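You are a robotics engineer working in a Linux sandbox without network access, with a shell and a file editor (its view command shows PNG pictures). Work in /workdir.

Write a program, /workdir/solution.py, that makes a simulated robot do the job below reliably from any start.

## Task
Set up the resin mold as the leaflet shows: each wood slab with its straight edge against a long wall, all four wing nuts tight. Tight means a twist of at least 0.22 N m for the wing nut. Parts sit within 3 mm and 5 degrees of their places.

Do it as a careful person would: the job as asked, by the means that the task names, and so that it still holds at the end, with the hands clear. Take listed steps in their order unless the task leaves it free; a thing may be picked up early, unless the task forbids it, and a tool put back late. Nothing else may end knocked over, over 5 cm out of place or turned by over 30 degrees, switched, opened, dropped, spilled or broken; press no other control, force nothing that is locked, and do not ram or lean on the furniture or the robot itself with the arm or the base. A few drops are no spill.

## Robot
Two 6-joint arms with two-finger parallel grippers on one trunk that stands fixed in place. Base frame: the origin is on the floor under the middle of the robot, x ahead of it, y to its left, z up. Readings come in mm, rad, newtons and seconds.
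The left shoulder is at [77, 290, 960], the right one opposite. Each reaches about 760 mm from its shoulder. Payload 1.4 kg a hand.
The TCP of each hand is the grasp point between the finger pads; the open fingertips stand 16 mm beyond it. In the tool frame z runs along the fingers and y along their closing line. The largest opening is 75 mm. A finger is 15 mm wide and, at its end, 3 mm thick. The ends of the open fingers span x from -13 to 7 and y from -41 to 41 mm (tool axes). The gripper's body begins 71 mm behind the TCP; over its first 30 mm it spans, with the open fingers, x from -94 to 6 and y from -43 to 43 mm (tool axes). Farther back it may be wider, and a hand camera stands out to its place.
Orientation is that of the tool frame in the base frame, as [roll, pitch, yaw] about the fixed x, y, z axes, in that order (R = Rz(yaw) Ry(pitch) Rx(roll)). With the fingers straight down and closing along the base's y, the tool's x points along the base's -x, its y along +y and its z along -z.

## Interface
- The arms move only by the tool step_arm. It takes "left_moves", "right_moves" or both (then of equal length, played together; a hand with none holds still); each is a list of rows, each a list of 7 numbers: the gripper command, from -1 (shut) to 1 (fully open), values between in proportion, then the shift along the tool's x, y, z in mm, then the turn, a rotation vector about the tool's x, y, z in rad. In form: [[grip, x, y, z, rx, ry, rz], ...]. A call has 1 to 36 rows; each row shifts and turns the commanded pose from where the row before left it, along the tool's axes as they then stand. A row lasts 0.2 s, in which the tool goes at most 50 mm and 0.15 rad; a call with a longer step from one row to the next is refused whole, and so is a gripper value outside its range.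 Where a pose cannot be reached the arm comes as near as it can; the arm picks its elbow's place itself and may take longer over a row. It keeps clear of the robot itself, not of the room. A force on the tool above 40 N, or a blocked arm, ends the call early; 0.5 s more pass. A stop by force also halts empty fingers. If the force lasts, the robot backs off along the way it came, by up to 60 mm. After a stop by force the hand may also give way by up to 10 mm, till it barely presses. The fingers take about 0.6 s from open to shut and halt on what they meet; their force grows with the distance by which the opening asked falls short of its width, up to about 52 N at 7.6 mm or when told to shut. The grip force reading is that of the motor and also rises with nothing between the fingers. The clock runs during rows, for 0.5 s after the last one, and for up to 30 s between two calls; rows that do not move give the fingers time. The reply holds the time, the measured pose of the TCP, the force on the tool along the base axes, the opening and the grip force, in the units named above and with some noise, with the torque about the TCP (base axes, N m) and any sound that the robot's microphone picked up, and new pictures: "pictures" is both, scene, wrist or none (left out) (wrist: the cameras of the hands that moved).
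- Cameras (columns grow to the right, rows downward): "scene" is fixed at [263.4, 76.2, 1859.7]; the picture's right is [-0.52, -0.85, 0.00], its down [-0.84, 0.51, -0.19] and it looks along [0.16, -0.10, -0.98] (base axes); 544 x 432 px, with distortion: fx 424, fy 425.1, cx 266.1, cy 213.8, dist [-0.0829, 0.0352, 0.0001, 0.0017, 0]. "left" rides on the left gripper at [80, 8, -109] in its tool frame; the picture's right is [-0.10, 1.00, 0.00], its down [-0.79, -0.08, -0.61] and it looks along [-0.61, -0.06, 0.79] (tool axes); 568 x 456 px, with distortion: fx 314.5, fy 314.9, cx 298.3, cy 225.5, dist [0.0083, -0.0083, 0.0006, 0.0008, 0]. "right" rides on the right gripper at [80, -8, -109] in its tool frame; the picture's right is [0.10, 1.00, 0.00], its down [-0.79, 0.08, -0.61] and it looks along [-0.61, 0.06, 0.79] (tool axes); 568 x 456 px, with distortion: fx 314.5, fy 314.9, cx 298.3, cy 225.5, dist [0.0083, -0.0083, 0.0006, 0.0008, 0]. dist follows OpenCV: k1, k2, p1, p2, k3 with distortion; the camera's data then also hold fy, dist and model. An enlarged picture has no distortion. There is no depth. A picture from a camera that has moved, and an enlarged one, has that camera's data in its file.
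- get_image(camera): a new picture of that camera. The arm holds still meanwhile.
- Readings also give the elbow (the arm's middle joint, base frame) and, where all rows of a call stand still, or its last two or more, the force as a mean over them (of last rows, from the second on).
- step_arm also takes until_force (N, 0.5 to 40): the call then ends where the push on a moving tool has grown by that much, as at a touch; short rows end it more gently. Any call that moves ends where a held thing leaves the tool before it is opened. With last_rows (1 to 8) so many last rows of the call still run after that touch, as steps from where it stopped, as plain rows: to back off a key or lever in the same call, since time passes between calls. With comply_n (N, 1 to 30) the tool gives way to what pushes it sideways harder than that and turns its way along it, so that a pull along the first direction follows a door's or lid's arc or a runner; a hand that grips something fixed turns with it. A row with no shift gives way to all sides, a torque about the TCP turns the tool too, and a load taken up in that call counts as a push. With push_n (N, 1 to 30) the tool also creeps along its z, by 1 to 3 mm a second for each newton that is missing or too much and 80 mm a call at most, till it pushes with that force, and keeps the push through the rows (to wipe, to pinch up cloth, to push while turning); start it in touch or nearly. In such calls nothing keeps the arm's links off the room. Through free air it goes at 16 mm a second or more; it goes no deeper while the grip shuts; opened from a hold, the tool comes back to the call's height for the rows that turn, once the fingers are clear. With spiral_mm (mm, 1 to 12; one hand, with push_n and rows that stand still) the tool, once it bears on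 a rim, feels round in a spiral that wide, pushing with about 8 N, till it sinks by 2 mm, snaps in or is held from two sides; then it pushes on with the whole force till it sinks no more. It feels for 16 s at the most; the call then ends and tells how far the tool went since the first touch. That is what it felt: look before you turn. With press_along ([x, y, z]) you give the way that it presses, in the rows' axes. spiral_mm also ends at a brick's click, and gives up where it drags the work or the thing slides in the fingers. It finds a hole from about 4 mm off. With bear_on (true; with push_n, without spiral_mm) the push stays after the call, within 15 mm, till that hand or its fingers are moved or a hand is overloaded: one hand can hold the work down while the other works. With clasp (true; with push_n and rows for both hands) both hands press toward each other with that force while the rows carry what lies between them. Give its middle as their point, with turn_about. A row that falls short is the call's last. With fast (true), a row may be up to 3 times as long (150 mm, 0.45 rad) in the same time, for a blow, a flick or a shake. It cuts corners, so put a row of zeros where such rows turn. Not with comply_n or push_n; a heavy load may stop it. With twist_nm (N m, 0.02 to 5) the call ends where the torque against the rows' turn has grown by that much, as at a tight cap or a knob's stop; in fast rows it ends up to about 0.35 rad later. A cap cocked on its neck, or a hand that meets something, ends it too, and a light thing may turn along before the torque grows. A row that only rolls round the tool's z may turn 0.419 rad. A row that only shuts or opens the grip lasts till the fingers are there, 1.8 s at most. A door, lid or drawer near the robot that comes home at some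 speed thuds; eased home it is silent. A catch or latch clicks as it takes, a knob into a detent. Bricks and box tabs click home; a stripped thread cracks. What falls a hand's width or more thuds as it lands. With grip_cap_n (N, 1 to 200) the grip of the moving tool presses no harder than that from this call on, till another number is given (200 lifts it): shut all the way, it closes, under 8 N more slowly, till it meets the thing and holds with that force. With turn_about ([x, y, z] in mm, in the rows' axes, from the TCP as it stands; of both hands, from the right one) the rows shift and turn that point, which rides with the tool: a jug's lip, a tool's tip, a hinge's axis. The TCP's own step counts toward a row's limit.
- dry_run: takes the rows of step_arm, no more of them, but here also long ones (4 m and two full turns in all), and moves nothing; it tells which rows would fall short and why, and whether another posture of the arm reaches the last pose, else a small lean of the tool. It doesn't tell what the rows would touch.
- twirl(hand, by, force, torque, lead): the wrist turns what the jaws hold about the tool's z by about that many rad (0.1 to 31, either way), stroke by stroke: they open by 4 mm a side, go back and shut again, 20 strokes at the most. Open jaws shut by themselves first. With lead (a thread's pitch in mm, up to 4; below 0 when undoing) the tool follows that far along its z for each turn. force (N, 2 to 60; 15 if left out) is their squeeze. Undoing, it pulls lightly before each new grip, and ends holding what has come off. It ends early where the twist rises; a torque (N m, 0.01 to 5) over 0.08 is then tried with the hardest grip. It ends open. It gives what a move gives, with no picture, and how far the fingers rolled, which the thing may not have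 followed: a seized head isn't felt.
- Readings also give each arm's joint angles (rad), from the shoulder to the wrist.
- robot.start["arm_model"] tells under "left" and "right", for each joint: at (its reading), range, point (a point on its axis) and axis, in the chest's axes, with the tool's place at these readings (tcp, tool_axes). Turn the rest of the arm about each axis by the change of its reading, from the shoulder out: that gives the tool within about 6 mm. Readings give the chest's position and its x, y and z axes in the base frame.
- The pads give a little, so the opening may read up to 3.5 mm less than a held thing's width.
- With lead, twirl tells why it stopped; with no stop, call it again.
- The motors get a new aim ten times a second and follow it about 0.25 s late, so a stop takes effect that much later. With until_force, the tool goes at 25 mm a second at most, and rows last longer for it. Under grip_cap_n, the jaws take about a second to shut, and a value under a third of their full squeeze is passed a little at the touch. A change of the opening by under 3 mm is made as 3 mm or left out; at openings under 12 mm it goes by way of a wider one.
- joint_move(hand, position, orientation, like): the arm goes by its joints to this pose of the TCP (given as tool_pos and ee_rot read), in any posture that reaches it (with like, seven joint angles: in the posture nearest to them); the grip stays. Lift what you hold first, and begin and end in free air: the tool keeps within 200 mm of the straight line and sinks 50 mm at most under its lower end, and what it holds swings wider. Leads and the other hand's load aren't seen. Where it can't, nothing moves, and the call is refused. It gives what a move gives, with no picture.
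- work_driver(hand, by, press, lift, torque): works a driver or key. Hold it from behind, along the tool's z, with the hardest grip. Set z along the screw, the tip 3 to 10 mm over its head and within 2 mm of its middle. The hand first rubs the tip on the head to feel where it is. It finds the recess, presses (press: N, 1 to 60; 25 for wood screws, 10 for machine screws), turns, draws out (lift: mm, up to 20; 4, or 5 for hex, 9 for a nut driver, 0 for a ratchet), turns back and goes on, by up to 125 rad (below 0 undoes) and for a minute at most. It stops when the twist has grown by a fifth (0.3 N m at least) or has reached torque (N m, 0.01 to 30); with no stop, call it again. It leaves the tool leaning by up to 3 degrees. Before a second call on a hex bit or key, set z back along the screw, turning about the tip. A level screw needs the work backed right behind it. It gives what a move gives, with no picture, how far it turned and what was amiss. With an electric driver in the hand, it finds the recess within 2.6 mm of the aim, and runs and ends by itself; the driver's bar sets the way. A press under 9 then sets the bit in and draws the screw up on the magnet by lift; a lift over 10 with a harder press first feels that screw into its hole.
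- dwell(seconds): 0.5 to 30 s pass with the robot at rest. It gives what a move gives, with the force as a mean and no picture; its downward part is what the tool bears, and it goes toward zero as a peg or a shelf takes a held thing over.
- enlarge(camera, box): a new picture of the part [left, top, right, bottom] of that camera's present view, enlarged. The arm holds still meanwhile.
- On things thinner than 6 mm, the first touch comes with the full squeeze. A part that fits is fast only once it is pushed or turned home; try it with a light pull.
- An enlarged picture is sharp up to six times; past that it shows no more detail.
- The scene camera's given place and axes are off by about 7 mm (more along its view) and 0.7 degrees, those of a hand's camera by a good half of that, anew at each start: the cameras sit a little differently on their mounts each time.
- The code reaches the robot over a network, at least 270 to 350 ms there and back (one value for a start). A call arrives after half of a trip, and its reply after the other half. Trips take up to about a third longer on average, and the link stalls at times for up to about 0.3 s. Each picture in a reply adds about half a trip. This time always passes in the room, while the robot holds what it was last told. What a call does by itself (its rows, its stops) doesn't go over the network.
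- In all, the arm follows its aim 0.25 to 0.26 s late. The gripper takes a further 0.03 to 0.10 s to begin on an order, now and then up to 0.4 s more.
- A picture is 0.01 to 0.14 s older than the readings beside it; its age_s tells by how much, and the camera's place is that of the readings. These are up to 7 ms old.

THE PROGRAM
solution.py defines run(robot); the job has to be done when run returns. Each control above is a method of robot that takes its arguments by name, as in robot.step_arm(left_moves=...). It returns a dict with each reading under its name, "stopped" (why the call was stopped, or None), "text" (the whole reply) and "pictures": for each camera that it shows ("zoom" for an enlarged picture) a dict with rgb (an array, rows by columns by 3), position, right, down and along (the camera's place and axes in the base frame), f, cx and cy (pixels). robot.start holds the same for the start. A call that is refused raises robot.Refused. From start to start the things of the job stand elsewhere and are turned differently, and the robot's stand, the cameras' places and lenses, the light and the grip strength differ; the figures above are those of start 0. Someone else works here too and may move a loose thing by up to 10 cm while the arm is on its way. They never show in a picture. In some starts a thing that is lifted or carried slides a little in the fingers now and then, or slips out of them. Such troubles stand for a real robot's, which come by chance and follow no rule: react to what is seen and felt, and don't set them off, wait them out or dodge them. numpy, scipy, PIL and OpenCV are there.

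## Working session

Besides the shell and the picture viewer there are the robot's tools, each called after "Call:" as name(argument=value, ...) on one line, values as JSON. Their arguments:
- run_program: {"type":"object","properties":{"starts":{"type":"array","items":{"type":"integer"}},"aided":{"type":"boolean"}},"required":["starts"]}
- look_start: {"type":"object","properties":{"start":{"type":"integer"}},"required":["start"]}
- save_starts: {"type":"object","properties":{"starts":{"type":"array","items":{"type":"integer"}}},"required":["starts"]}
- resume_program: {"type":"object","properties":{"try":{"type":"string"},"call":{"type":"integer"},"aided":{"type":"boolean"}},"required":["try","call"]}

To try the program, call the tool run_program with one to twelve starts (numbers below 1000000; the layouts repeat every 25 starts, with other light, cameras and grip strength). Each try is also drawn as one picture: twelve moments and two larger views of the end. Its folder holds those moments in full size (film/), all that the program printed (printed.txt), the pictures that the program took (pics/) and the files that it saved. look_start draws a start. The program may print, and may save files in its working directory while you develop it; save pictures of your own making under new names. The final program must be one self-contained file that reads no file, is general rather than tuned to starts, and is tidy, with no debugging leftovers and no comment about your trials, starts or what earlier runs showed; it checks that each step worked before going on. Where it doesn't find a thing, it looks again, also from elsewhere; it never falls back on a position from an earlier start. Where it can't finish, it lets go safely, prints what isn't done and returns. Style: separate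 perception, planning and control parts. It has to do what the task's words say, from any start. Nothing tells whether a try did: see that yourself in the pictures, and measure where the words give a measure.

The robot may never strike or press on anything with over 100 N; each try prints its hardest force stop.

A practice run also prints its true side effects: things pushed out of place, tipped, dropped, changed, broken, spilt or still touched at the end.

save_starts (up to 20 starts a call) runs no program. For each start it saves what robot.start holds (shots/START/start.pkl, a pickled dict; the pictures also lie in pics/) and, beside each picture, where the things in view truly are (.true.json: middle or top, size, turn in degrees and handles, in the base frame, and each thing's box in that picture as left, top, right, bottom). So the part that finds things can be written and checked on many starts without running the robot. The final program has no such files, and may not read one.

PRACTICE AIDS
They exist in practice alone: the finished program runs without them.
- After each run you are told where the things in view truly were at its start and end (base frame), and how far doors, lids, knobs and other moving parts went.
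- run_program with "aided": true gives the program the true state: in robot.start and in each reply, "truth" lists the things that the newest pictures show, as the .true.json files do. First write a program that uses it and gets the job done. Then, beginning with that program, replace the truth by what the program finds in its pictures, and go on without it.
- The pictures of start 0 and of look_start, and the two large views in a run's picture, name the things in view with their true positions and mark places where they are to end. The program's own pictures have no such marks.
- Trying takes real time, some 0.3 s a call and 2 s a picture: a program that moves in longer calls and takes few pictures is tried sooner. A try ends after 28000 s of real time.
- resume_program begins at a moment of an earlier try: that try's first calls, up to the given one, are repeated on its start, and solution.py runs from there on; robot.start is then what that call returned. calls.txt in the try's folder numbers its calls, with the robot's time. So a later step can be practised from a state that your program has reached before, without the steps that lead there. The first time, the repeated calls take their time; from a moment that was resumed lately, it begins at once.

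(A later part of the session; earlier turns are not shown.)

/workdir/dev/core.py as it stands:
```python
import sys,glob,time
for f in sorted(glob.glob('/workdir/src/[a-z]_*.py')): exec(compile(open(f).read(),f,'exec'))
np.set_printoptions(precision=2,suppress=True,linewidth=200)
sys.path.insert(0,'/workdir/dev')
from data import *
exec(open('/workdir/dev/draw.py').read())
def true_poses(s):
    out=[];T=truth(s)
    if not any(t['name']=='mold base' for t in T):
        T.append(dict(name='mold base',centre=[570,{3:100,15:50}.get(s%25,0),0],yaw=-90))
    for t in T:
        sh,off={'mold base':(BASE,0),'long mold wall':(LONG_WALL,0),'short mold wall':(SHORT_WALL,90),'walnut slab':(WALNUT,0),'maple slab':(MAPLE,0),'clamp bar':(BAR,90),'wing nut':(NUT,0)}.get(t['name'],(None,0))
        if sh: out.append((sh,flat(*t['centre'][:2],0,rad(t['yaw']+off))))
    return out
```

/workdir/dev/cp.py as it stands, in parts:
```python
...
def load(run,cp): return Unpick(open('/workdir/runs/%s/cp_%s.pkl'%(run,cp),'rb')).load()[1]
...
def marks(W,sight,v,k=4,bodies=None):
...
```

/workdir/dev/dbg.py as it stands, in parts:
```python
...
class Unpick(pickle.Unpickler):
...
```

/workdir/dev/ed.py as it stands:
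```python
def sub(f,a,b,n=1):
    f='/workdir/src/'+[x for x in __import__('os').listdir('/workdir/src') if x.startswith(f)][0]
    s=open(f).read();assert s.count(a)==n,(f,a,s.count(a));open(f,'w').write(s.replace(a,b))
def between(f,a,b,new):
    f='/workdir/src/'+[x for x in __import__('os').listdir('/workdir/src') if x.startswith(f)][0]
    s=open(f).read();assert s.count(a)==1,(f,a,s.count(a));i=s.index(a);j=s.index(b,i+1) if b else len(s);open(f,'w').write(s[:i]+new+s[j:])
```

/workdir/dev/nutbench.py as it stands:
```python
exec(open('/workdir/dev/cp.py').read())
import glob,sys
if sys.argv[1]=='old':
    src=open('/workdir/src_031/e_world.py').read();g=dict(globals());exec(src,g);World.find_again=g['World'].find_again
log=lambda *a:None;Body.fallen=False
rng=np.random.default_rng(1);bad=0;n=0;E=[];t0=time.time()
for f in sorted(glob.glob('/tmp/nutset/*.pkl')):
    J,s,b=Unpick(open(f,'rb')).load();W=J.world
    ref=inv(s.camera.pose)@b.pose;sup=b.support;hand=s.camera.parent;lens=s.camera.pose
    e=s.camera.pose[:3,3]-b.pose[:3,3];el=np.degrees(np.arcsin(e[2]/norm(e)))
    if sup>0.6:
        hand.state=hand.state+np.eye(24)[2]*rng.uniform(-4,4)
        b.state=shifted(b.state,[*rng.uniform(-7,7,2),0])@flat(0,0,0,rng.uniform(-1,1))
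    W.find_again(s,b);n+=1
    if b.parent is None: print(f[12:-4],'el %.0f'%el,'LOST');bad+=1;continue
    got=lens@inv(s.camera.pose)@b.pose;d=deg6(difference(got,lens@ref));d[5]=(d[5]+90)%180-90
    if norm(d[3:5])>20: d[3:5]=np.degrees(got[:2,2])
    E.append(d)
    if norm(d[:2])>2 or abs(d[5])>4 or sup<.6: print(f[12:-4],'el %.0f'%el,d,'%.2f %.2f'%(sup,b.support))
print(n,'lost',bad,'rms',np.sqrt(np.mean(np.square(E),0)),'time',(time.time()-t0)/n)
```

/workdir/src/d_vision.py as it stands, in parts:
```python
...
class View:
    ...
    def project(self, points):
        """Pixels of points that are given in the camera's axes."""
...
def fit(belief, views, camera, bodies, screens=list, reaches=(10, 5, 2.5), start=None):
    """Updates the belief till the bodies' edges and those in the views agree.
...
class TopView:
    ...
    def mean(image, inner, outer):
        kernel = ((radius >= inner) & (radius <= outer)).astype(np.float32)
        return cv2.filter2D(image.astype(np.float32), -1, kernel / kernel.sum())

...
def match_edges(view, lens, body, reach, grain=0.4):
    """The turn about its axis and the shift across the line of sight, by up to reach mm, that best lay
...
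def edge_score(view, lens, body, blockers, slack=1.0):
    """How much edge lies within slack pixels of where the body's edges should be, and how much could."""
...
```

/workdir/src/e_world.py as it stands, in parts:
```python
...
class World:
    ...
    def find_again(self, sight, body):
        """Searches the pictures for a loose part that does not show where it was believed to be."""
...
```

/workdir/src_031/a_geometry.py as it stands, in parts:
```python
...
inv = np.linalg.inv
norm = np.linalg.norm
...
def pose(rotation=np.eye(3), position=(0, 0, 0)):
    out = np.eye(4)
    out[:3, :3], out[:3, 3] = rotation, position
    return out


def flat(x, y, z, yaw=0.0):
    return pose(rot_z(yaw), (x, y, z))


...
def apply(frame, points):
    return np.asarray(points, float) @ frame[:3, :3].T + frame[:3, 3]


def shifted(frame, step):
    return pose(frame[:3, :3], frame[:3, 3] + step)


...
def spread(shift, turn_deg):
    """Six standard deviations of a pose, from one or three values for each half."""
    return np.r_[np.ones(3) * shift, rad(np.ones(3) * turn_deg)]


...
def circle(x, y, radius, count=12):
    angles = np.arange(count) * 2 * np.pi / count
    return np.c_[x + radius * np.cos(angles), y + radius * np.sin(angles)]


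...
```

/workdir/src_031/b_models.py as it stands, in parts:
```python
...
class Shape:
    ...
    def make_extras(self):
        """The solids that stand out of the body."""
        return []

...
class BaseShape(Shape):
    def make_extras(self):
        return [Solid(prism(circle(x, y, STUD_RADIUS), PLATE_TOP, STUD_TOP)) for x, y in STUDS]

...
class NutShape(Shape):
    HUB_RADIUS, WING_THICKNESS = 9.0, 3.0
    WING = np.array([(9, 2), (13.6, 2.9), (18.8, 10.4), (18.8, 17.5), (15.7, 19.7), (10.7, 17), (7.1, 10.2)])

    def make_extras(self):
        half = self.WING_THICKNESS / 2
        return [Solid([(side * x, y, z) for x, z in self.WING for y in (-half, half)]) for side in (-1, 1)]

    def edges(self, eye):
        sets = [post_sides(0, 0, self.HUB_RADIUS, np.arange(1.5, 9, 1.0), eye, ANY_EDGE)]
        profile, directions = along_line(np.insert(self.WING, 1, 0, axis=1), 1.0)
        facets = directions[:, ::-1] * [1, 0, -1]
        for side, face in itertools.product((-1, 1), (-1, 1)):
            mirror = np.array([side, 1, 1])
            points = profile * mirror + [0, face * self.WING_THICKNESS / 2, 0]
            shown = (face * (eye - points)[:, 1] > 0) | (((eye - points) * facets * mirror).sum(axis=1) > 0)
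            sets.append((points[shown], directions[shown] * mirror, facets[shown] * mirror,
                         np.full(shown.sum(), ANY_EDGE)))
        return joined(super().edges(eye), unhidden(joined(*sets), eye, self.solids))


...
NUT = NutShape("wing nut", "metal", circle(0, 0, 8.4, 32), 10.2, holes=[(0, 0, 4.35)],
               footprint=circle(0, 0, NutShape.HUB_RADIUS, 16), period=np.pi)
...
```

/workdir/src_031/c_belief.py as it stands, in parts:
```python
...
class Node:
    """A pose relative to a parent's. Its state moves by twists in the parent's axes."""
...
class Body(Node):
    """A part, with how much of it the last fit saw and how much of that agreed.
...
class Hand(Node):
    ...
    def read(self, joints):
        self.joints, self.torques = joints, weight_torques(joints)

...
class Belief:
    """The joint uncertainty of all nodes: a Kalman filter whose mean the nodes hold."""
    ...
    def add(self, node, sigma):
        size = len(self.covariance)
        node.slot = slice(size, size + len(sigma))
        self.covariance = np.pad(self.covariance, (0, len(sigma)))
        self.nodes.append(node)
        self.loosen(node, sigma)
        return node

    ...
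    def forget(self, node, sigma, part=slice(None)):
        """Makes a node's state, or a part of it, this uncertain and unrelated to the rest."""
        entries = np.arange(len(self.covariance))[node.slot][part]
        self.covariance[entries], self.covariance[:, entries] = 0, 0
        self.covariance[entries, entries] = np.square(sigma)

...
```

```bash
cd /workdir && cat > dev/t41.py <<'EOF'
exec(open('/workdir/dev/cp.py').read())
log=print;Body.fallen=False
ims=[]
for name in ('031_start41_13','031_start37_13','031_start50_14','023_start41_14'):
    J,s,b=Unpick(open('/tmp/nutset/%s.pkl'%name,'rb')).load();W=J.world
    last=b.state;t=time.time()
    turn,shift=match_edges(s.views[1],s.camera.pose,b,14);print(name,np.degrees(turn),shift,time.time()-t)
    b.state=inv(W.table.pose)@shifted(b.pose,shift)@flat(0,0,0,turn)
    ims.append(cv2.resize(marks(W,s,s.views[1],2,[b])[200:850,250:900],None,fx=.75,fy=.75))
    b.state=last;W.find_again(s,b)
cv2.imwrite('/workdir/view/a.png',np.hstack(ims)[:,:,::-1])
EOF
python dev/t41.py | cut -c1-150 | grep -v "\[.*0\.  *0\.  *0\.  *0\.\] \["; cat /tmp/old.txt
```

```text
031_start41_13 176.0 [-0.   1.8 -3.3] 0.22284626960754395
      try wing nut True [ 746.3 -319.2   -3.5   -0.     0.  -137.6] [ 750.5 -318.8   -4.6    0.     0.6 -134.3] 236 0.65 1.00
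      try wing nut True [ 737.  -319.6    0.    -0.     0.  -137.6] [ 738.3 -319.6    0.    -0.     0.  -138.2] 231 0.40 1.00
      try wing nut True [ 727.7 -320.     3.5   -0.     0.  -137.6] [ 730.1 -320.5    2.2    0.7   -4.2 -138.3] 232 0.43 1.00
031_start37_13 0.0 [0. 0. 0.] 0.21396327018737793
      try wing nut True [ 680.  -311.2   -3.5    0.     0.    65. ] [ 679.1 -311.1   -2.5   -0.6   -0.9   66.6] 272 0.76 1.00
      try wing nut True [ 674.5 -310.8   -0.     0.     0.    65. ] [ 674.6 -310.9   -0.     0.    -0.    64.6] 260 0.65 1.00
      try wing nut True [ 669.  -310.4    3.5    0.     0.    65. ] [ 675.9 -310.9   -0.8    0.3   -0.7   67. ] 272 0.65 1.00
   found wing nut True 0.65 [ 674.6 -310.9   -0.     0.    -0.    64.6] False
031_start50_14 0.0 [0. 0. 0.] 0.13813447952270508
      try wing nut True [ 722.7 -273.2   -3.5    0.     0.   104.8] [ 720.4 -273.4   -1.9   -0.7   -0.6  103.5] 255 0.72 1.00
      try wing nut True [ 716.3 -274.     0.     0.     0.   104.8] [ 716.7 -274.    -0.     0.     0.   106.3] 271 0.61 1.00
      try wing nut True [ 709.9 -274.8    3.5    0.     0.   104.8] [ 715.7 -274.1    0.2    0.2    0.3  104.8] 255 0.65 1.00
   found wing nut True 0.62 [ 716.6 -274.    -0.     0.     0.   106.9] False
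023_start41_14 0.0 [0. 0. 0.] 0.14021778106689453
      try wing nut True [ 572.  -461.    -3.5    0.     0.    79.9] [ 571.2 -460.7   -2.5   -0.8   -0.3   79.3] 273 0.70 1.00
      try wing nut True [ 568.1 -459.5   -0.     0.     0.    79.9] [ 568.3 -459.5   -0.     0.     0.    79.9] 273 0.70 1.00
      try wing nut True [ 564.3 -458.     3.5    0.     0.    79.9] [ 568.1 -459.5   -0.1    0.3    0.3   79.9] 273 0.69 1.00
   found wing nut True 0.70 [ 568.3 -459.5   -0.     0.     0.    79.9] False
023_start26_13 el 65 [-26.9 -70.6  -0.    0.   -0.  -12.2] 0.29 0.89
023_start39_14 el 53 [ 2.8 -0.5 -3.5 -0.   0.  -1.8] 0.92 0.91
023_start41_14 el 40 LOST
023_start44_14 el 66 [2.5 1.3 3.5 0.  0.  0.4] 0.66 0.92
023_start46_14 el 65 LOST
031_start37_13 el 32 LOST
031_start37_14 el 20 [ 9.1  0.  -2.7 -0.  -0.  -1.4] 0.86 0.82
031_start38_14 el 52 [ 1.   2.1 -2.7 -0.  -0.1  0.6] 0.94 0.91
031_start41_13 el 19 LOST
031_start50_14 el 28 LOST
031_start52_13 el 65 LOST
031_start65_11 el 65 LOST
031_start65_13 el 54 [-2.4  0.2  3.1 -0.   0.   0.1] 0.88 0.87
44 lost 7 rms [ 4.8 11.6  1.8  0.   0.   2.2] time 5.462229181419719
```

View /workdir/view/a.png

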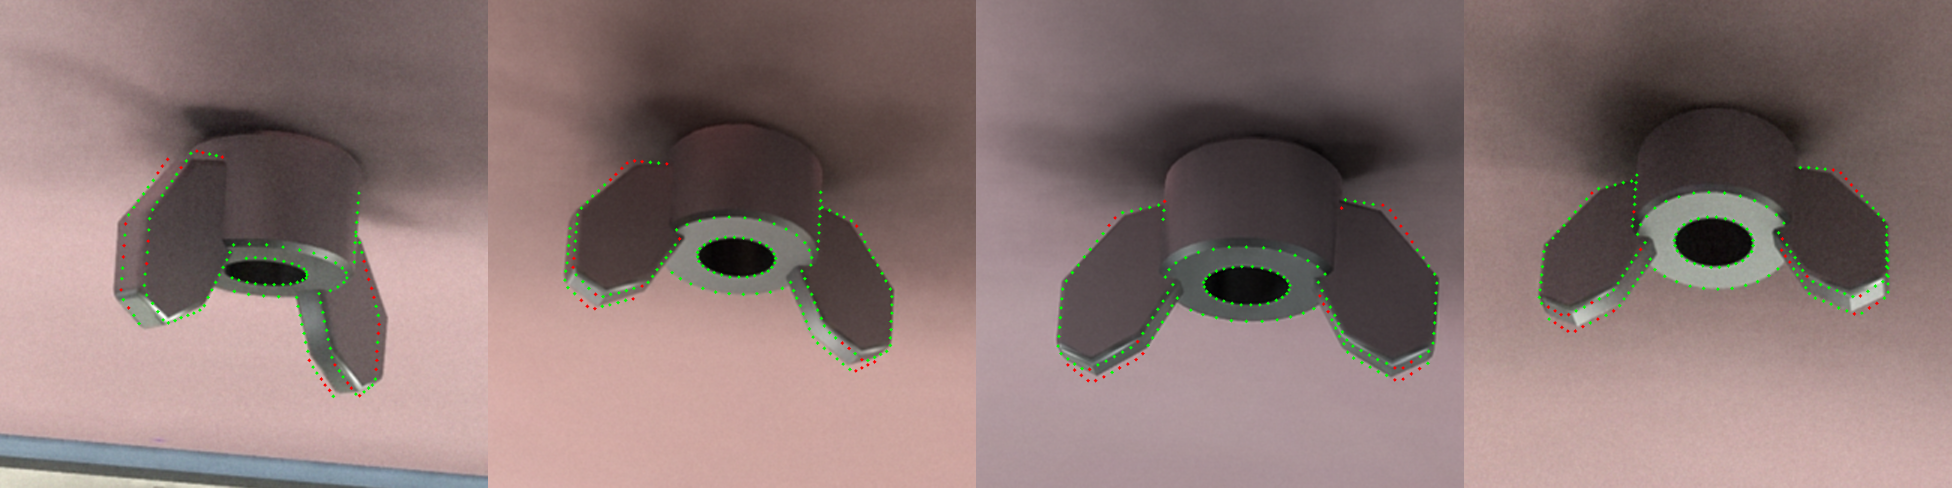

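```bash
cd /workdir && cat > dev/t41.py <<'EOF'
exec(open('/workdir/dev/cp.py').read())
log=print;Body.fallen=False
ims=[]
for name in ('031_start50_14','023_start41_14'):
    J,s,b=Unpick(open('/tmp/nutset/%s.pkl'%name,'rb')).load();W=J.world
    T=inv(s.camera.pose)@b.pose;eye=inv(T)[:3,3];y=1.5*np.sign(eye[1]);k=22
    xs,zs=np.meshgrid(np.arange(-22,22,1/k),np.arange(23,-2,-1/k))
    px=s.views[1].project(apply(T,np.dstack([xs,np.full_like(xs,y),zs]))).astype(np.float32)
    im=cv2.remap(s.views[1].rgb,px,None,cv2.INTER_CUBIC);im=(255*(im.clip(0,255)/200)**.7).clip(0,255).astype(np.uint8).copy()
    for sd in (-1,1):
        cv2.polylines(im,[np.array([((sd*x+22)*k,(23-z)*k) for x,z in NutShape.WING]).astype(np.int32)],False,(255,255,0),1)
    for x in range(-20,21,2):
        for z in range(0,23,2): cv2.circle(im,((x+22)*k,(23-z)*k),1 if x%10 or z%10 else 3,(0,255,255),-1)
    ims.append(im)
cv2.imwrite('/workdir/view/a.png',np.hstack(ims)[:,:,::-1])
EOF
python dev/t41.py
```

```text
(no output)
```

View /workdir/view/a.png

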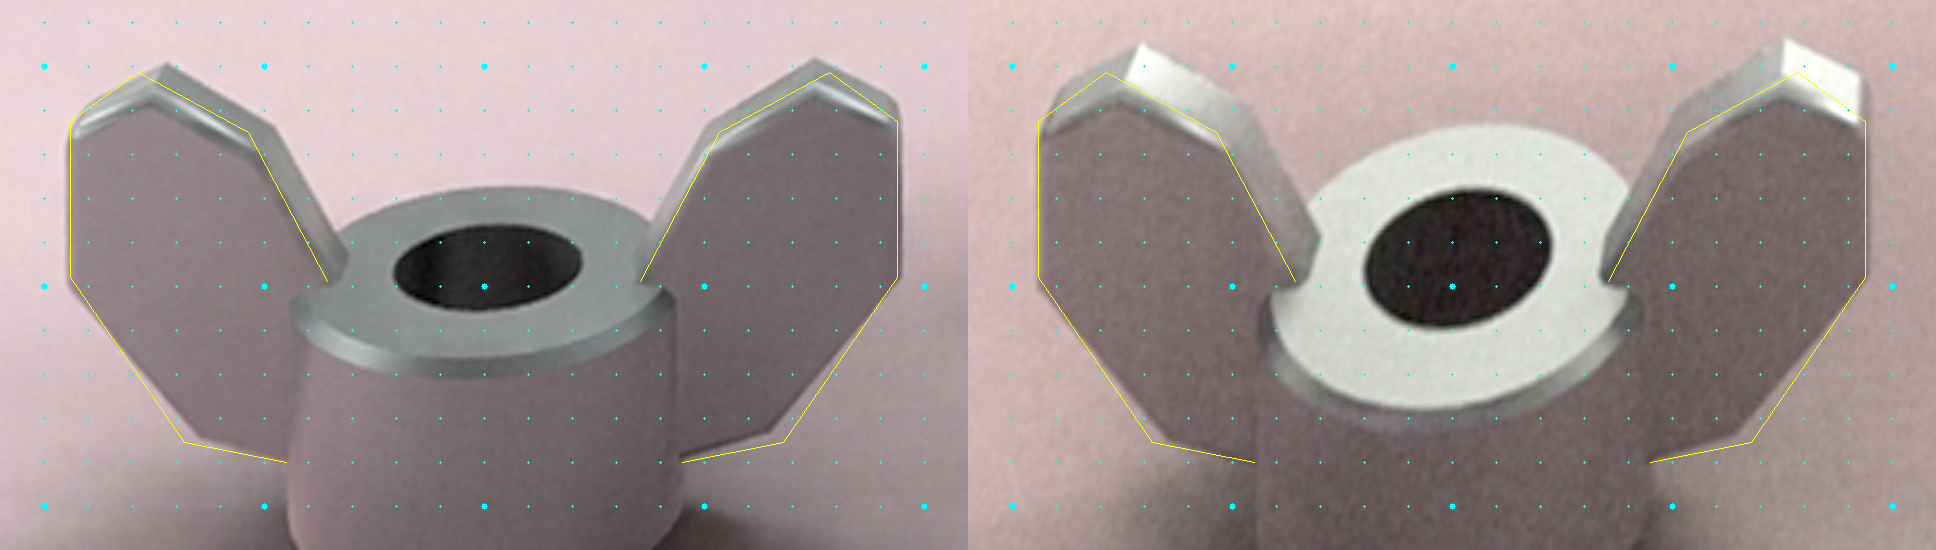

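```bash
cd /workdir && cat > dev/wingfit.py <<'EOF'
exec(open('/workdir/dev/cp.py').read())
import glob
log=lambda *a:None;Body.fallen=False
D=[]
for f in sorted(glob.glob('/tmp/nutset/*.pkl')):
    J,s,b=Unpick(open(f,'rb')).load()
    e=s.camera.pose[:3,3]-b.pose[:3,3];el=np.degrees(np.arcsin(e[2]/norm(e)))
    if b.support>.7 and (el<55 or len(D)%3==0 and f[-5]=='1'):
        B=Belief();cam=B.add(Node(None,s.camera.pose),np.zeros(6));n=B.add(Body(NUT,None,b.pose),np.zeros(6));D.append((B,cam,n,s.views[1],el))
print(len(D))
def setp(p):
    NutShape.WING=np.array([(9,p[0]),(p[1],p[2]),(p[3],p[4]),(p[3],p[5]),(p[6],p[7]),(p[8],p[9]),(p[10],10.2)]);NutShape.WING_THICKNESS=p[11]
    NUT.extras=NUT.make_extras();NUT.solids=NUT.solids[:1]+NUT.extras
def refit():
    out=[]
    for B,cam,n,v,el in D:
        for _ in range(2):
            B.forget(n,spread([4,4,3],[.3,.3,5]));fit(B,[v],cam,[n],reaches=(5,2.5))
        out.append(n.support)
    return np.array(out)
def score(): 
    e=np.array([edge_score(v,cam.pose,n,[],1.2) for B,cam,n,v,el in D]);return (e[:,0]/e[:,1]).mean()
p=np.array([2,13.6,2.9,18.8,10.4,17.5,15.7,19.7,10.7,17,7.1,3]);setp(p);r=refit();print(r.mean(),r.min(),score())
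p=np.array([2.3,13,3.3,18.75,10.3,17,15.2,19,10.4,16.4,7.1,3]);setp(p);r=refit();print(r.mean(),r.min(),score())
for step in (.3,.2,.2,.1,.1):
    for i in range(len(p)):
        sc=[]
        for d in (-step,0,step):
            q=p.copy();q[i]+=d;setp(q);sc.append(score())
        p[i]+=step*(np.argmax(sc)-1)
    setp(p);r=refit();print(list(p.round(2).astype(float)) if step==.1 else '',r.mean(),r.min(),score())
EOF
time python dev/wingfit.py | sed 's/np.float64//g'
```

```text
18
0.7552292298293849 0.5953757225433526 0.38861999900686284
0.7970578192804251 0.663802416472985 0.4114851667108742
 0.8679353547240239 0.7654804689708565 0.42832995459987727
 0.8816474333487707 0.7441437965514035 0.43431537659224045
 0.8823428179508596 0.7471385558045489 0.43471564723619754
[(2.1), (13.0), (3.3), (18.95), (10.4), (16.8), (15.2), (19.1), (10.5), (16.5), (6.6), (3.3)] 0.8827726054132068 0.7579943464841618 0.434932101533892
[(2.1), (13.0), (3.2), (18.95), (10.5), (16.8), (15.3), (19.1), (10.5), (16.5), (6.6), (3.3)] 0.8808844389366419 0.757465730304652 0.43527535916162585
real	0m15.764s
user	0m15.823s
sys	0m0.124s
```

```bash
cd /workdir && grep -n "WING\|19\.7" src/*.py | cut -c1-160; cat > dev/e1.py <<'EOF'
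exec(open('/workdir/dev/ed.py').read())
sub('b_','HUB_RADIUS, WING_THICKNESS = 9.0, 3.0','HUB_RADIUS, WING_THICKNESS = 9.0, 3.3')
sub('b_','[(9, 2), (13.6, 2.9), (18.8, 10.4), (18.8, 17.5), (15.7, 19.7), (10.7, 17), (7.1, 10.2)]','[(9, 2.1), (13, 3.3), (18.9, 10.4), (18.9, 16.8), (15.2, 19.1), (10.5, 16.5), (6.7, 10.2)]')
EOF
python dev/e1.py;  python dev/nutbench.py new; cat src/f_planning.py
```

```text
src/b_models.py:126:    HUB_RADIUS, WING_THICKNESS = 9.0, 3.0
src/b_models.py:127:    WING = np.array([(9, 2), (13.6, 2.9), (18.8, 10.4), (18.8, 17.5), (15.7, 19.7), (10.7, 17), (7.1, 10.2)])
src/b_models.py:130:        half = self.WING_THICKNESS / 2
src/b_models.py:131:        return [Solid([(side * x, y, z) for x, z in self.WING for y in (-half, half)]) for side in (-1, 1)]
src/b_models.py:135:        profile, directions = along_line(np.insert(self.WING, 1, 0, axis=1), 1.0)
src/b_models.py:139:            points = profile * mirror + [0, face * self.WING_THICKNESS / 2, 0]
src/b_models.py:152:        super().__init__(NUT.name, NUT.colour, rectangle(19.7, 36), 3.0, kind=NUT, upright=raised(upright, -lowest))
src/f_planning.py:115:            askew, overlap = abs(wrap(turn, np.pi)), max(NutShape.WING[:, 0].max() * abs(np.cos(turn)), 6) - short
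src/h_handling.py:13:ROUND_WINGS = 54.0  # the opening at which the fingers pass the wings
src/h_handling.py:436:            arm.travel([arm.hand.joints_for(self.round_hub(nut, yaw))[0] for yaw in yaws[1:]], opening=ROUND_WINGS,
src/i_job.py:160:            arm.order = ROUND_WINGS
src/i_job.py:168:        self.let_go(arm, ROUND_WINGS)
023_start26_13 el 65 [-26.9 -70.6  -0.    0.   -0.  -12.8] 0.29 0.92
023_start44_14 el 66 [ 3.6  2.6 -0.2 -0.8  0.1  1.1] 0.66 0.97
023_start46_14 el 65 LOST
031_start38_14 el 52 [ 1.   2.1 -2.7 -0.  -0.1  0.4] 0.94 0.93
031_start41_13 el 19 [-0.8  1.8 -3.   0.4  1.  -1.5] 0.41 0.98
44 lost 1 rms [ 4.2 10.8  1.5  0.5  0.6  2.1] time 2.6199438084255564
# ======================================================================================
# Planning
# ======================================================================================
MOST_STRETCH = 513.0
OVERHANG = 13.0  # how far the base may stand out over the table's edge, with its feet still on the table


def hanging(hand, point, lean=0.0, roll=0.0):
    """The tool pointing down at a point; at no roll its camera is toward the arm's foot, and it leans that way."""
    azimuth = np.arctan2(*(np.asarray(point) - hand.foot[:3, 3])[1::-1])
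    return pose(rot_z(azimuth) @ rot_y(-lean) @ rot_z(roll) @ DOWN, point)


def strain(hand, tool):
    """How near the arm's limits the pose is: 0 is easy, infinite is beyond them."""
    joints, stretch = hand.joints_for(tool)
    room = np.minimum(joints - JOINT_LIMITS[0], JOINT_LIMITS[1] - joints).min()
    if stretch > MOST_STRETCH or room < 0.05:
        return np.inf
    return max(0, (stretch - 470) / 30) ** 2 + max(0, (0.2 - room) / 0.12) ** 2


def drawn_in(hand, tool, radius=np.inf):
    """The pose, moved toward the arm's foot till it is within the radius and within reach."""
    way = (tool[:3, 3] - hand.foot[:3, 3]) * [1, 1, 0]
    for distance in np.arange(min(radius, norm(way)), 180, -4):
        nearer = shifted(tool, way * (distance / norm(way) - 1))
        if strain(hand, nearer) < np.inf:
            return nearer
    return None


def parking_pose(hand, eye):
    """A folded pose, out to the arm's own side, that hides least of the work area from the eye."""
    spots = np.array([(x, y, TABLE_HEIGHT) for x in range(300, 700, 40) for y in range(-500, 700, 40)], float)
    rays = (spots - eye) / norm(spots - eye, axis=1, keepdims=True)
    options = []
    for azimuth, height in itertools.product(rad(np.arange(15, 101, 17)), (930, 1010)):
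        way = np.sign(hand.foot[1, 3]) * azimuth
        tool = hanging(hand, (*(hand.foot[:2, 3] + 200 * np.array([np.cos(way), np.sin(way)])), height))
        joints = apply(hand.foot, arm_chain(hand.joints_for(tool)[0])[0])
        links = along_line([*joints[1:5], tool[:3, 3]], 30)[0] - eye
        hidden_share = (norm(np.cross(links[:, None], rays), axis=2).min(axis=0) < 60).mean()
        options.append((hidden_share + 0.01 * abs(azimuth - 1) + strain(hand, tool), tool))
    return cheapest(options)


def lookouts(hand):
    """Poses from which the hand's camera sees, by turns, all of the table that the arm can reach."""
    for (radius, lean), azimuth in itertools.product(((390, 5), (240, -10)), rad([-40, -5, 30, 65])):
        way = np.sign(hand.foot[1, 3]) * azimuth
        point = (*(hand.foot[:2, 3] + radius * np.array([np.cos(way), np.sin(way)])), TABLE_HEIGHT + 190)
        yield hanging(hand, point, rad(lean))


def hover(hand, relief, points, tool, least):
    """The lowest pose over the given one in which the points, in the tool's axes, are well clear."""
    for height in np.arange(least, 200, 10):
        above = drawn_in(hand, raised(tool, height))
        if above is not None and relief.clearance(apply(above, points), 12) > 10:
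            return above
    return None


def route(hand, relief, points, goal):
    """Joint readings that lead from where the hand is to the goal, with the points clear of everything."""
    first, last = hand.joints, hand.joints_for(goal)[0]
    ends = [hand.pose, goal]
    tight = [min(10, relief.clearance(apply(end, points), 12)) for end in ends]
    ways = [[]]
    for height, radius in itertools.product((80, 100, 120, 145, 180), (np.inf, 420, 320)):
        vias = [drawn_in(hand, raised(end, max(0, relief.level + height - end[2, 3])), radius) for end in ends]
        if all(via is not None for via in vias):
            vias = [hand.joints_for(via)[0] for via in vias]
            ways += [vias[:1], vias[1:], vias]

    def shortfall(way):
        worst = 0.0
        for a, b in zip([first, *way], [*way, last]):
            for joints in np.linspace(a, b, 2 + int(np.abs((b - a) * [30, 20, 20, 15, 15, 8]).max())):
                tool = hand.pose_at(joints)
                wanted = min(25, *(gap - 2 + 0.15 * norm(tool[:3, 3] - end[:3, 3]) for gap, end in zip(tight, ends)))
                worst = max(worst, wanted - relief.clearance(apply(tool, points), 12))
        return worst

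    ways.sort(key=lambda way: np.abs(np.diff([first, *way, last], axis=0)).sum() + 0.1 * len(way))
    free = next((way for way in ways if shortfall(way) == 0), None)
    return [*(min(ways, key=shortfall) if free is None else free), last]


class Grasp:
    """A way to hold a part by its long sides, with the tool leaning about its closing line.

    Only an exact grasp will do for mounting a part, or for standing a lying one up. Short is by how much
    the fingertips stop before a nut's middle, room by how much the fingers open wider than the part.
    """
    TIP_HEIGHTS = {LONG_WALL: 6.0, SHORT_WALL: 7.0, WALNUT: 3.5, MAPLE: 3.5, BAR: 6.0, NUT: 2.5}
    LYING_TIP_HEIGHTS = {LONG_WALL: 6.0, SHORT_WALL: 2.5, BAR: 8.0, NUT: 1.1}

    def __init__(self, shape, offset, turn, lean, short=0.0, room=16.0):
        (low, high), lying = shape.sides(offset), shape is not shape.kind
        self.shape, self.width = shape, high - low
        self.opening = 52.0 if shape is NUT else self.width + room
        rotation = rot_z(turn) @ rot_y(-lean) @ DOWN
        tips = box((-7, 6), [0], [FINGERTIP]) @ rotation.T
        pinch = rotation[:, 2] * (14 if shape is NUT else 8) + rot_z(turn)[:, 0] * short
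        height = (self.LYING_TIP_HEIGHTS if lying else self.TIP_HEIGHTS)[shape.kind] + short / 2
        self.tool = pose(rotation, (offset - pinch[0], (low + high) / 2 - pinch[1], height - tips[:, 2].min()))
        slope = np.subtract(shape.sides(offset + 4), shape.sides(offset - 4))[1] / 8 if shape in SLAB_PLACES else 0
        self.cost = (offset / 30) ** 2 + (lean / rad(25)) ** 2 + (slope / 0.25) ** 2 + short + 16 - room
        self.exact = abs(offset) <= 40 and abs(lean) < rad(36)
        if lying:
            self.exact &= abs(offset) >= 30 and offset * rotation[0, 2] < 0.1
        if shape.kind is NUT:
            askew, overlap = abs(wrap(turn, np.pi)), max(NutShape.WING[:, 0].max() * abs(np.cos(turn)), 6) - short
            self.cost += min(2.0, (askew / rad(20)) ** 2) + 5 * max(0, 2 - overlap)
            self.exact = askew < rad(1) and lean < rad(50) if lying else askew < rad(16) and lean == 0

    def strain(self, hand, frame):
        return strain(hand, frame @ self.tool)

    def fits(self, relief, frame, opening):
        return relief.clearance(apply(frame @ self.tool, hand_points(round(opening))), 2) > 1


@functools.cache
def grasps(shape):
    """The ways to hold a shape, the best first."""
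    if shape.kind is NUT:
        leans = [*((lean, 0) for lean in (-22, 0, 15, 30, 40, 47, 53)), (55, 4), (56, 8), (57, 12), (58, 16)]
        ways = [(0 if shape is NUT else 4, turn, rad(lean), short)
                for turn in rad(np.arange(0, 360, 15)) for lean, short in leans]
    else:
        offsets = [offset for offset in range(-60, 61, 10) if abs(offset) < shape.length / 3]
        ends = [side * (shape.length / 2 - inset) for side in (-1, 1) for inset in (12, 35)]
        ways = [*itertools.product(offsets, (0, np.pi), rad([-22, -11, 0, 10, 20, 28, 35, 43])),
                *itertools.product(ends, (0, np.pi), rad([0, 20, 35])),
                *itertools.product(offsets[::2], (0, np.pi), rad([0, 20, 35]), [0], [5])]
    return sorted((Grasp(shape, *way) for way in ways), key=lambda grasp: grasp.cost)


def holds(arms, relief, frame, candidates, opening=None):
    """The cost of each pair of an arm and a grasp that works on a part at this pose."""
    out = {}
    for grasp in candidates:
        costs = {(arm, grasp): grasp.cost / 2 + grasp.strain(arm.hand, frame) for arm in arms}
        if min(costs.values()) < np.inf and grasp.fits(relief, frame, opening(grasp) if opening else grasp.opening):
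            out.update((hold, cost) for hold, cost in costs.items() if cost < np.inf)
    return out


def free_places(world, relief, shape):
    """Places on the table, near the robot, where a part has room all round; its ends may overhang."""
    out, near, margin = [], world.outline[:, 0].min(), 30 if shape.kind is NUT else 10
    for x, y in itertools.product(np.arange(max(near + 28, 270), 580, 22), np.arange(-540, 700, 25)):
        for yaw in np.arange(0, shape.period - 0.1, np.pi / 8):
            place = flat(x, y, world.level, yaw)
            if (relief.clearance(apply(place, np.vstack([shape.sole, shape.sole * 0.4])), margin) > -1
                    and world.on_table(apply(place, rectangle(shape.length / 2, shape.width) @ np.eye(2, 3))).min() > 14):
                out.append(place)
    return out


def best_few(costs, count=8):
    """The cheapest holds of each arm and each way round."""
    groups = {}
    for arm, grasp in sorted(costs, key=costs.get):
        groups.setdefault((arm, grasp.tool[1, 1] > 0), []).append((arm, grasp))
    return sorted((hold for group in groups.values() for hold in group[:count]), key=costs.get)


class Transfer:
    """One carry of a part: by which arm, in which grasp and to which pose; final unless to a stop on the way."""

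    def __init__(self, cost, body, hold, place, final):
        self.cost, self.body, (self.arm, self.grasp), self.place, self.final = cost, body, hold, place, final


def release_opening(grasp):
    return grasp.opening if grasp.shape.kind is NUT else grasp.width + 6


def plan_transfer(world, arms, body, goals, zones=(), last_arms=None):
    """The next carry that brings a part toward one of the goals, or just out of the zones; None if it is out of reach."""
    shape, others = body.shape, Relief(world, [body])
    starts = holds(arms, Relief(world), body.pose, grasps(shape))
    exact = [grasp for grasp in grasps(shape) if grasp.exact]
    ends = {}
    for goal in goals:
        for (arm, grasp), cost in holds(last_arms or arms, others, goal, exact, release_opening).items():
            cost += grasp.strain(arm.hand, raised(goal, 55)) / 2
            if cost < ends.get((arm, grasp), (np.inf,))[0]:
                ends[arm, grasp] = cost, goal
    plans = [Transfer(starts[hold] + cost, body, hold, goal, True) for hold, (cost, goal) in ends.items() if hold in starts]
    best = min(plans, key=lambda plan: plan.cost, default=None)
    if not starts or (goals and not ends) or (best and best.cost < 4):
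        return best

    firsts, seconds = best_few(starts), best_few({hold: cost for hold, (cost, _) in ends.items()})
    places = free_places(world, Relief(world, [body], zones), shape)
    for place in sorted(places, key=lambda place: norm(place[:2, 3] - body.pose[:2, 3])):
        toll = 2 + norm(place[:2, 3] - body.pose[:2, 3]) / 250
        if best and toll + starts[firsts[0]] + (ends[seconds[0]][0] if goals else 0) > best.cost:
            break

        def first_fit(choices, cost_of):
            for arm, grasp in choices:
                cost = cost_of((arm, grasp)) + grasp.cost / 2 + grasp.strain(arm.hand, place)
                if cost < np.inf and grasp.fits(others, place, grasp.opening):
                    return cost, (arm, grasp)
            return np.inf, None

        onward = first_fit(seconds, lambda hold: ends[hold][0])[0] if goals else 0
        cost, hold = first_fit(firsts, starts.get) if onward < np.inf else (np.inf, None)
        if toll + cost + onward < (best.cost if best else np.inf):
            best = Transfer(toll + cost + onward, body, hold, place, False)
    return best


def tipped_up(world, nut, zones):
    """Poses on the free table in which a lying nut is tipped up so far that it drops onto its underside."""
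    tipped = pose(rot_y(-rad(68)))
    tipped = raised(tipped, -min(apply(tipped, solid.corners)[:, 2].min() for solid in nut.shape.extras))
    places = free_places(world, Relief(world, [nut], zones), nut.shape)[::7]
    return [place @ tipped for place in sorted(places, key=lambda place: norm((place - nut.pose)[:2, 3]))]


def meeting_poses(world, giver, shape):
    """Poses of a lying long part, in the air between the arms, in which its top is toward the other arm."""
    side = SIDE[giver.name]
    meeting = pose(rot_x(-side * np.pi / 4) @ rot_z(np.pi * (side > 0)), (380, 0, world.level + 130))
    return [meeting @ flat(0, 0, 0, turn) for turn in np.arange(0, 6, shape.period)]


def plan_handover(giver, taker):
    """The grasp in which the taker best takes the giver's lying part by its proper sides."""
    frame, options = giver.load.upright_pose, []
    for grasp in grasps(giver.load.shape.kind):
        tool = frame @ grasp.tool
        points = apply(inv(giver.pose) @ tool, hand_points(round(grasp.opening)))
        if min(solid.distance(points).min() for solid in hand_solids(round(giver.opening + 10))) > 9:
            options.append((grasp.cost + strain(taker.hand, tool) + strain(taker.hand, slid(tool, z=-70)), grasp))
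    return cheapest(options)


def plan_rake(world, arms, body):
    """For a long part out of reach: an arm, and the poses between which its open fingers pull the part nearer."""
    relief, others, options = Relief(world), Relief(world, [body]), []
    for arm, side, offset, lean in itertools.product(arms, (-1, 1), np.linspace(-0.4, 0.4, 9), rad([15, 25, 35, 42, 48])):
        rotation = rot_z(side * np.pi / 2) @ rot_y(-lean) @ DOWN
        tip = (offset * body.shape.length, side * (body.shape.width / 2 + 7 + body.shape.height * np.tan(lean)), 4)
        start = body.pose @ pose(rotation, tip - rotation @ [6, 0, FINGERTIP])
        way = -side * body.pose[:3, 1]
        outward = (start[:3, 3] - arm.hand.foot[:3, 3]) * [1, 1, 0]
        gain, cost = -way @ outward / norm(outward), strain(arm.hand, start) + 8 * offset ** 2 + lean
        if gain < 0.2 or cost == np.inf or relief.clearance(apply(start, hand_points(50)), 2) < 1:
            continue
        for length in (130, 100, 70, 45):
            end, frame = shifted(start, way * length), shifted(body.pose, way * (length - 25))
            if (strain(arm.hand, end) < np.inf and others.clearance(apply(end, hand_points(50)), 2) > 1
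                    and world.on_table([frame[:3, 3]])[0] > 50):
                crowded = others.clearance(apply(frame, body.shape.sole), 2) < -1
                options.append((cost - gain * length / 25 + 3 * crowded, (arm, start, end)))
    return cheapest(options)


def plan_nudge(world, arms, slab, x):
    """An arm, and the poses between which its shut fingers push a slab toward its wall at this x of the slab."""
    relief, options = Relief(world), []
    for arm, turn, lean, room in itertools.product(arms, (0, np.pi), rad([-22, -11, 0, 10, 20, 28, 35]), (12, 9)):
        rotation = rot_z(turn) @ rot_y(-lean) @ DOWN
        tips = box((-7, 6), [0], [FINGERTIP]) @ rotation.T
        edge = slab.shape.sides(x)[1]
        local = pose(rotation, (x - 10 * rotation[0, 2], edge + room, 4 - tips[:, 2].min()))
        start, end = slab.pose @ local, world.base.pose @ SLAB_PLACES[slab.shape] @ shifted(local, [0, 3 - room, 0])
        cost = strain(arm.hand, start) + strain(arm.hand, end) + (lean / rad(25)) ** 2 - room / 10 + 0.5 * arm.parked
        if cost < np.inf and relief.clearance(apply(start, hand_points(0)), 2) > 1:
            options.append((cost, (arm, start, end)))
    return cheapest(options)


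def plan_strokes(hand, stud):
    """The strain of half turns round a stud, and the tool's yaw against the stud's axes in their middle."""
    def worst(yaw):
        return max(strain(hand, stud @ flat(0, 0, z, yaw + turn) @ pose(DOWN))
                   for z in (18, 42) for turn in np.linspace(-np.pi / 2, np.pi / 2 + 0.2, 5))

    ahead = yaw_of(inv(stud) @ hanging(hand, stud[:3, 3]) @ pose(DOWN))
    return min((worst(ahead + rad(roll)) + abs(roll + 5) / 200, ahead + rad(roll)) for roll in (-15, -5, 5))


def surround(shape, frame, margin):
    """The corners of a rectangle on the table round a part at this pose."""
    corners = rectangle(shape.length + 2 * margin, shape.width + 2 * margin)
    return apply(frame, at_height(corners, 0))[:, :2].astype(np.float32)


def swept_zone(start, goal):
    """The outline of the table that the base covers on its way, with room for a finger round its goal."""
    return cv2.convexHull(np.vstack([surround(BASE, start, 3), surround(BASE, goal, 18)]))[:, 0]


def in_zone(world, zone):
    """The loose parts that reach into an outline."""
    return [body for body in world.loose()
            if any(cv2.pointPolygonTest(zone, (float(x), float(y)), False) > 0 for x, y, _ in apply(body.pose, body.shape.sole))]


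def supported(world, berth, slack=0.0):
    """Whether the base rests safely on the table at this place."""
    corners = BASE.outline + [0, OVERHANG + slack] * (BASE.outline < 0)
    return world.on_table(apply(berth, at_height(corners, 0))).min() > 0


def near_berth(world, y):
    """The place for the base at this y that is as near the arms as the table's edge allows, or None."""
    berths = (flat(x, y, world.level, -np.pi / 2) for x in np.arange(400, 520, 2.0))
    return next((berth for berth in berths if supported(world, berth)), None)


def screwing_strain(arms, berth):
    """The strain of turning round the hardest of the studs, with the base at this place."""
    return max(min(plan_strokes(arm.hand, berth @ place)[0] for arm in arms) for place in NUT_PLACES)


def screwing_berth(world, arms):
    """The nearest place for the base, along the table's edge, at which an arm can turn round every stud."""
    options = [(1000, world.base.pose)]
    for berth in (near_berth(world, y) for y in np.arange(-320, 321, 20)):
        if berth is not None:
            crowd = len(in_zone(world, swept_zone(world.base.pose, berth)))
            options.append((3 * screwing_strain(arms, berth) + abs(berth - world.base.pose)[1, 3] / 150 + 5 * crowd, berth))
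    return cheapest(options)


def plan_retreat(world, arms, body):
    """The nearest place for the base that leaves room for the fingers round a loose part."""
    base, start = world.base, world.base.state
    try:
        for step in sorted(itertools.product(range(-240, 241, 30), (-30, 0, 30)), key=norm)[1:]:
            base.state = slid(start, *step)
            berth, zone = base.pose, cv2.convexHull(np.vstack([surround(BASE, frame, 0) for frame in (start, base.state)]))
            if (supported(world, berth, 5) and not in_zone(world, zone)
                    and holds(arms, Relief(world), body.pose, grasps(body.shape))):
                return berth
        return None
    finally:
        base.state = start


def plan_tow(world, arms, goal):
    """The arm, the mounted part and the grasp on it by which the base is best slid to the goal."""
    relief, options = Relief(world), []
    for handle in world.mounted(BAR) or world.mounted(LONG_WALL):
        for (arm, grasp), cost in holds(arms, relief, handle.pose, grasps(handle.shape)).items():
            lever = abs((handle.state @ grasp.tool)[0, 3]) / 100
            cost += grasp.cost + grasp.strain(arm.hand, goal @ handle.state) + lever
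            options.append((cost, (arm, handle, grasp)))
    return cheapest(options)
```

```bash
cd /workdir && grep -h "found walnut\|found maple" runs/0[23]*/log.txt | awk '{print $3,$(NF>13?6:5)}' | sort | uniq -c | awk '$3<0.85' | tr '\n' ';'; echo; grep -n "walnut" runs/031_start41/log.txt | grep -E "try|found" | cut -c1-150 | head -40
```

```text
      1 walnut 0.66;      1 walnut 0.84;
30:  9       try walnut slab True [ 524. -210.    0.    0.    0.    3.] [ 524.6 -209.1   -0.    -0.     0.     2.6] 282 0.60 1.00
31:  9       try walnut slab True [ 524. -210.    0.   -0.   -0. -177.] [ 524.8 -213.    -0.    -0.     0.  -176.6] 283 0.52 1.00
32:  9       try walnut slab True [ 654. -254.    0.    0.    0.  138.] [ 653.2 -251.7   -0.     0.    -0.   137.7] 251 0.18 1.00
33:  9       try walnut slab True [ 654. -254.    0.    0.    0.  -42.] [ 651.5 -251.9   -0.     0.     0.   -41.8] 251 0.12 1.00
34:  9       try walnut slab True [ 612. -282.    0.    0.    0.   93.] [ 614.7 -282.7    0.    -0.     0.    94.5] 257 0.12 1.00
35:  9       try walnut slab True [ 612. -282.    0.    0.    0.  -87.] [ 613.5 -282.2    0.    -0.    -0.   -86.6] 255 0.13 1.00
56: 10       try walnut slab True [ 522. -208.    0.    0.    0.    3.] [ 523.9 -205.8    0.    -0.    -0.     2.2] 51 0.99 1.00
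57: 10       try walnut slab True [ 522. -208.    0.   -0.   -0. -177.] [ 524.5 -216.3    0.    -0.    -0.  -176.8] 51 0.38 1.00
58: 10       try walnut slab True [ 568. -256.    0.    0.    0.  138.] [ 568.2 -255.1   -0.    -0.     0.   137.9] 44 0.04 1.00
59: 10       try walnut slab True [ 568. -256.    0.    0.    0.  -42.] [ 569.3 -253.4   -0.    -0.    -0.   -42.2] 36 0.08 1.00
60: 10       try walnut slab True [ 654. -252.    0.    0.    0.  138.] [ 653.7 -252.    -0.    -0.     0.   138.1] 41 0.07 1.00
61: 10       try walnut slab True [ 654. -252.    0.    0.    0.  -42.] [ 653.2 -252.9    0.     0.    -0.   -41.6] 40 0.04 1.00
63: 11       try walnut slab True [ 596. -208.    0.    0.    0.  171.] [ 592.8 -210.7    0.     0.    -0.   174.2] 53 0.73 1.00
64: 11       try walnut slab True [ 596. -208.    0.    0.    0.   -9.] [ 595.7 -203.8   -0.     0.     0.    -6.4] 52 0.34 1.00
69: 16       try walnut slab True [ 554. -204.    0.    0.    0.    0.] [ 546.8 -204.6   -0.     0.     0.     1.5] 76 0.58 1.00
70: 16       try walnut slab True [ 554. -204.    0.    0.    0.  180.] [ 556.6 -207.6    0.     0.     0.   178.9] 113 0.39 1.00
72: 17       try walnut slab True [ 526. -208.    0.    0.    0.    3.] [ 529.1 -203.8   -0.    -0.     0.     2.4] 120 1.00 1.00
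73: 17       try walnut slab True [ 526. -208.    0.   -0.   -0. -177.] [ 529.4 -210.6   -0.    -0.    -0.  -177.3] 121 0.63 1.00
74: 17       try walnut slab True [ 690. -206.    0.    0.    0.    0.] [ 688.4 -209.8   -0.    -0.    -0.     2.3] 72 0.26 1.00
75: 17       try walnut slab True [ 690. -206.    0.    0.    0.  180.] [ 690.8 -213.9   -0.     0.    -0.   178.4] 73 0.40 1.00
76: 17    found walnut slab True 1.00 [ 529.1 -203.8   -0.    -0.     0.     2.4] False
203:155       try walnut slab True [ 460. -460.    0.    0.    0.   90.] [ 458.3 -463.8    0.     0.    -0.    88. ] 132 0.70 1.00
204:155       try walnut slab True [ 460. -460.    0.    0.    0.  -90.] [ 462.7 -463.7    0.    -0.    -0.   -88.5] 121 0.52 1.00
205:155       try walnut slab True [ 410. -436.    0.    0.    0.   45.] [ 409.4 -435.2   -0.     0.    -0.    43.4] 152 0.14 1.00
206:155       try walnut slab True [ 410. -436.    0.   -0.   -0. -135.] [ 407.7 -435.4   -0.     0.     0.  -134.9] 149 0.20 1.00
207:155       try walnut slab True [ 510. -442.    0.    0.    0.  126.] [ 513.  -443.3    0.     0.    -0.   128.1] 174 0.16 1.00
208:155       try walnut slab True [ 510. -442.    0.    0.    0.  -54.] [ 512.2 -445.     0.     0.     0.   -53.3] 144 0.19 1.00
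209:155       try walnut slab True [ 459.9 -289.2   18.     0.     0.    90. ] [ 458.4 -290.3   18.1    0.6   -2.    93.1] 229 0.17 1.00
210:155       try walnut slab True [ 459.9 -289.2   18.     0.     0.   -90. ] [ 460.5 -286.    17.6   -2.2   -1.1  -89.3] 229 0.18 1.00
218:160       try walnut slab True [ 460. -460.    0.    0.    0.   90.] [ 458.2 -463.8    0.     0.    -0.    88. ] 132 0.68 1.00
219:160       try walnut slab True [ 460. -460.    0.    0.    0.  -90.] [ 461.  -463.8    0.    -0.    -0.   -90. ] 121 0.63 1.00
220:160       try walnut slab True [ 410. -438.    0.    0.    0.   45.] [ 410.5 -435.8   -0.     0.    -0.    42.7] 152 0.15 1.00
221:160       try walnut slab True [ 410. -438.    0.   -0.   -0. -135.] [ 407.7 -436.5   -0.     0.    -0.  -136.3] 149 0.21 1.00
222:160       try walnut slab True [ 510. -442.    0.    0.    0.  126.] [ 513.1 -443.5    0.     0.    -0.   128.3] 174 0.16 1.00
223:160       try walnut slab True [ 510. -442.    0.    0.    0.  -54.] [ 512.5 -444.6    0.     0.     0.   -53.5] 144 0.17 1.00
224:160       try walnut slab True [ 459.9 -289.2   18.     0.     0.    90. ] [ 459.6 -291.    18.2   -1.3    1.7   93. ] 236 0.15 1.00
225:160       try walnut slab True [ 459.9 -289.2   18.     0.     0.   -90. ] [ 457.4 -286.4   17.6   -2.1   -2.1  -88.3] 228 0.19 1.00
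237:171       try walnut slab True [ 460. -398.    0.    0.    0.   90.] [ 460.1 -400.2    0.    -0.    -0.    88.1] 152 0.66 1.00
238:171       try walnut slab True [ 460. -398.    0.    0.    0.  -90.] [ 463.2 -397.1   -0.    -0.     0.   -92.3] 152 0.47 1.00
239:171       try walnut slab True [ 510. -444.    0.    0.    0.  126.] [ 511.8 -446.3    0.    -0.     0.   125.9] 162 0.15 1.00
```

```bash
cd /workdir && grep -E "^(49[0-9]|50[0-9]) " runs/031_start65/log.txt | grep -v " try " | cut -c1-170; echo; grep -E "^(4[6-9][0-9]|50[0-9]) " runs/031_start71/log.txt | grep -v " try " | cut -c1-170 | head -70
```

```text
491    look l 1253 0.78 cla 103 0.58 win 30 0.67 win 299 0.36
491   nut seen 1.3 [ 0.   0.   0.6 -0.1 -0.1 23.3] 319.3 0.8
491 checkpoint 15
491 STEP 15 putting the mold back
492    look l 1148 0.88 win 90 0.66 win 90 0.58 win 75 0.66
494   lower [ 0.3 -0.5  1.1 -0.3 -0.1 -0. ]
495   tow [ 139.3 -255.5] 9.0 [-0.1  0.2  0.1 -2. ]
496   tow [ 110.1 -198.9] 8.6 [-0.4  0.6  0.1 -0.2]
497   tow [  83.1 -147.6] 8.8 [-0.3  0.1 -0.8  0.9]
498   tow [ 56.8 -96.2] 9.1 [-0.6 -0.4 -1.5  2.1]
499   tow [ 33.4 -47.5] 9.8 [-1.  -0.8 -2.7  3. ]
500   tow [ 6.6 -2.2] 10.5 [-1.8 -0.4 -2.3  2.8]
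501    text: stopped in row 10 (left hand): the arm was blocked; the commanded pose is now the measured one
501 MISHAP the left arm was stopped: stopped in row 10 (left hand): the arm was blocked; the commanded pose is now the measured one
505    look l 1235 0.89 
508   lower [-3.   0.6 -2.1  0.2  0.4 -0. ]
509   tow [ 7.9 -7.2] 9.0 [-0.3 -0.  -0.   4. ]

460   tow [8.8 0.3] 9.0 [-1.2 -0.  -0.   4.5]
461   tow [ 5.4 -2.2] 9.6 [-1.9 -0.2 -1.3  3.8]
464    look l 1168 0.97 
464   towed [-13.1   0.4   1.2   0.    0.   -4.4]
465    look l 1150 0.98 
467   lower [ 0.8 -0.2  0.7  0.  -0.2 -0.1]
468   tow [8.9 0.6] 9.0 [-1.2 -0.   0.   4.8]
469   tow [ 5.6 -2.3] 9.6 [-2.1 -0.3 -1.3  3.6]
472    look l 1172 0.96 
472   towed [-12.7   1.2   1.2   0.    0.   -4.3]
473    look l 1162 0.98 
475   lower [-0.1  0.1 -0.4  0.1  0.2 -0.3]
476   tow [8.4 0.5] 9.0 [-1.2 -0.  -0.   4.5]
477   tow [ 5.1 -2.6] 9.6 [-1.8 -0.2 -1.3  3.5]
480    look l 1172 0.97 
480   towed [-12.8   1.    1.2   0.    0.   -4.2]
481    look l 1106 0.98 
483   lower [ 1.8 -0.4  1.2  0.2 -0.3 -0.1]
484   tow [ 8.  -0.2] 9.0 [-1.2 -0.  -0.   4.5]
485   tow [ 5.3 -2.2] 9.6 [-1.6  0.  -1.2  3.6]
488    look l 1186 0.97 
488   towed [-12.9   1.3   1.2   0.    0.   -4.3]
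489    look l 1156 0.97 
491   lower [ 0.9  0.2 -0.4 -0.2 -0.4  0.2]
492   tow [8.3 0.6] 9.0 [-1.2 -0.  -0.   4.5]
493   tow [ 5.2 -2.1] 9.6 [-1.9 -0.2 -1.1  3.5]
496    look l 1171 0.97 
496   towed [-12.9   0.6   1.2   0.    0.   -4.4]
496 MISHAP the base did not get to its place
500    look l 1163 0.98 
502   lower [-0.  -0.2 -1.1  0.2 -0.2 -0.1]
503   tow [8.  0.1] 9.0 [-1.2 -0.  -0.   4.5]
504   tow [ 5.3 -1.4] 9.6 [-1.6 -0.1 -1.1  3.9]
507    look l 1188 0.97 
507   towed [-12.4   1.2   1.2   0.    0.   -4.3]
508    look l 1168 0.97 
```

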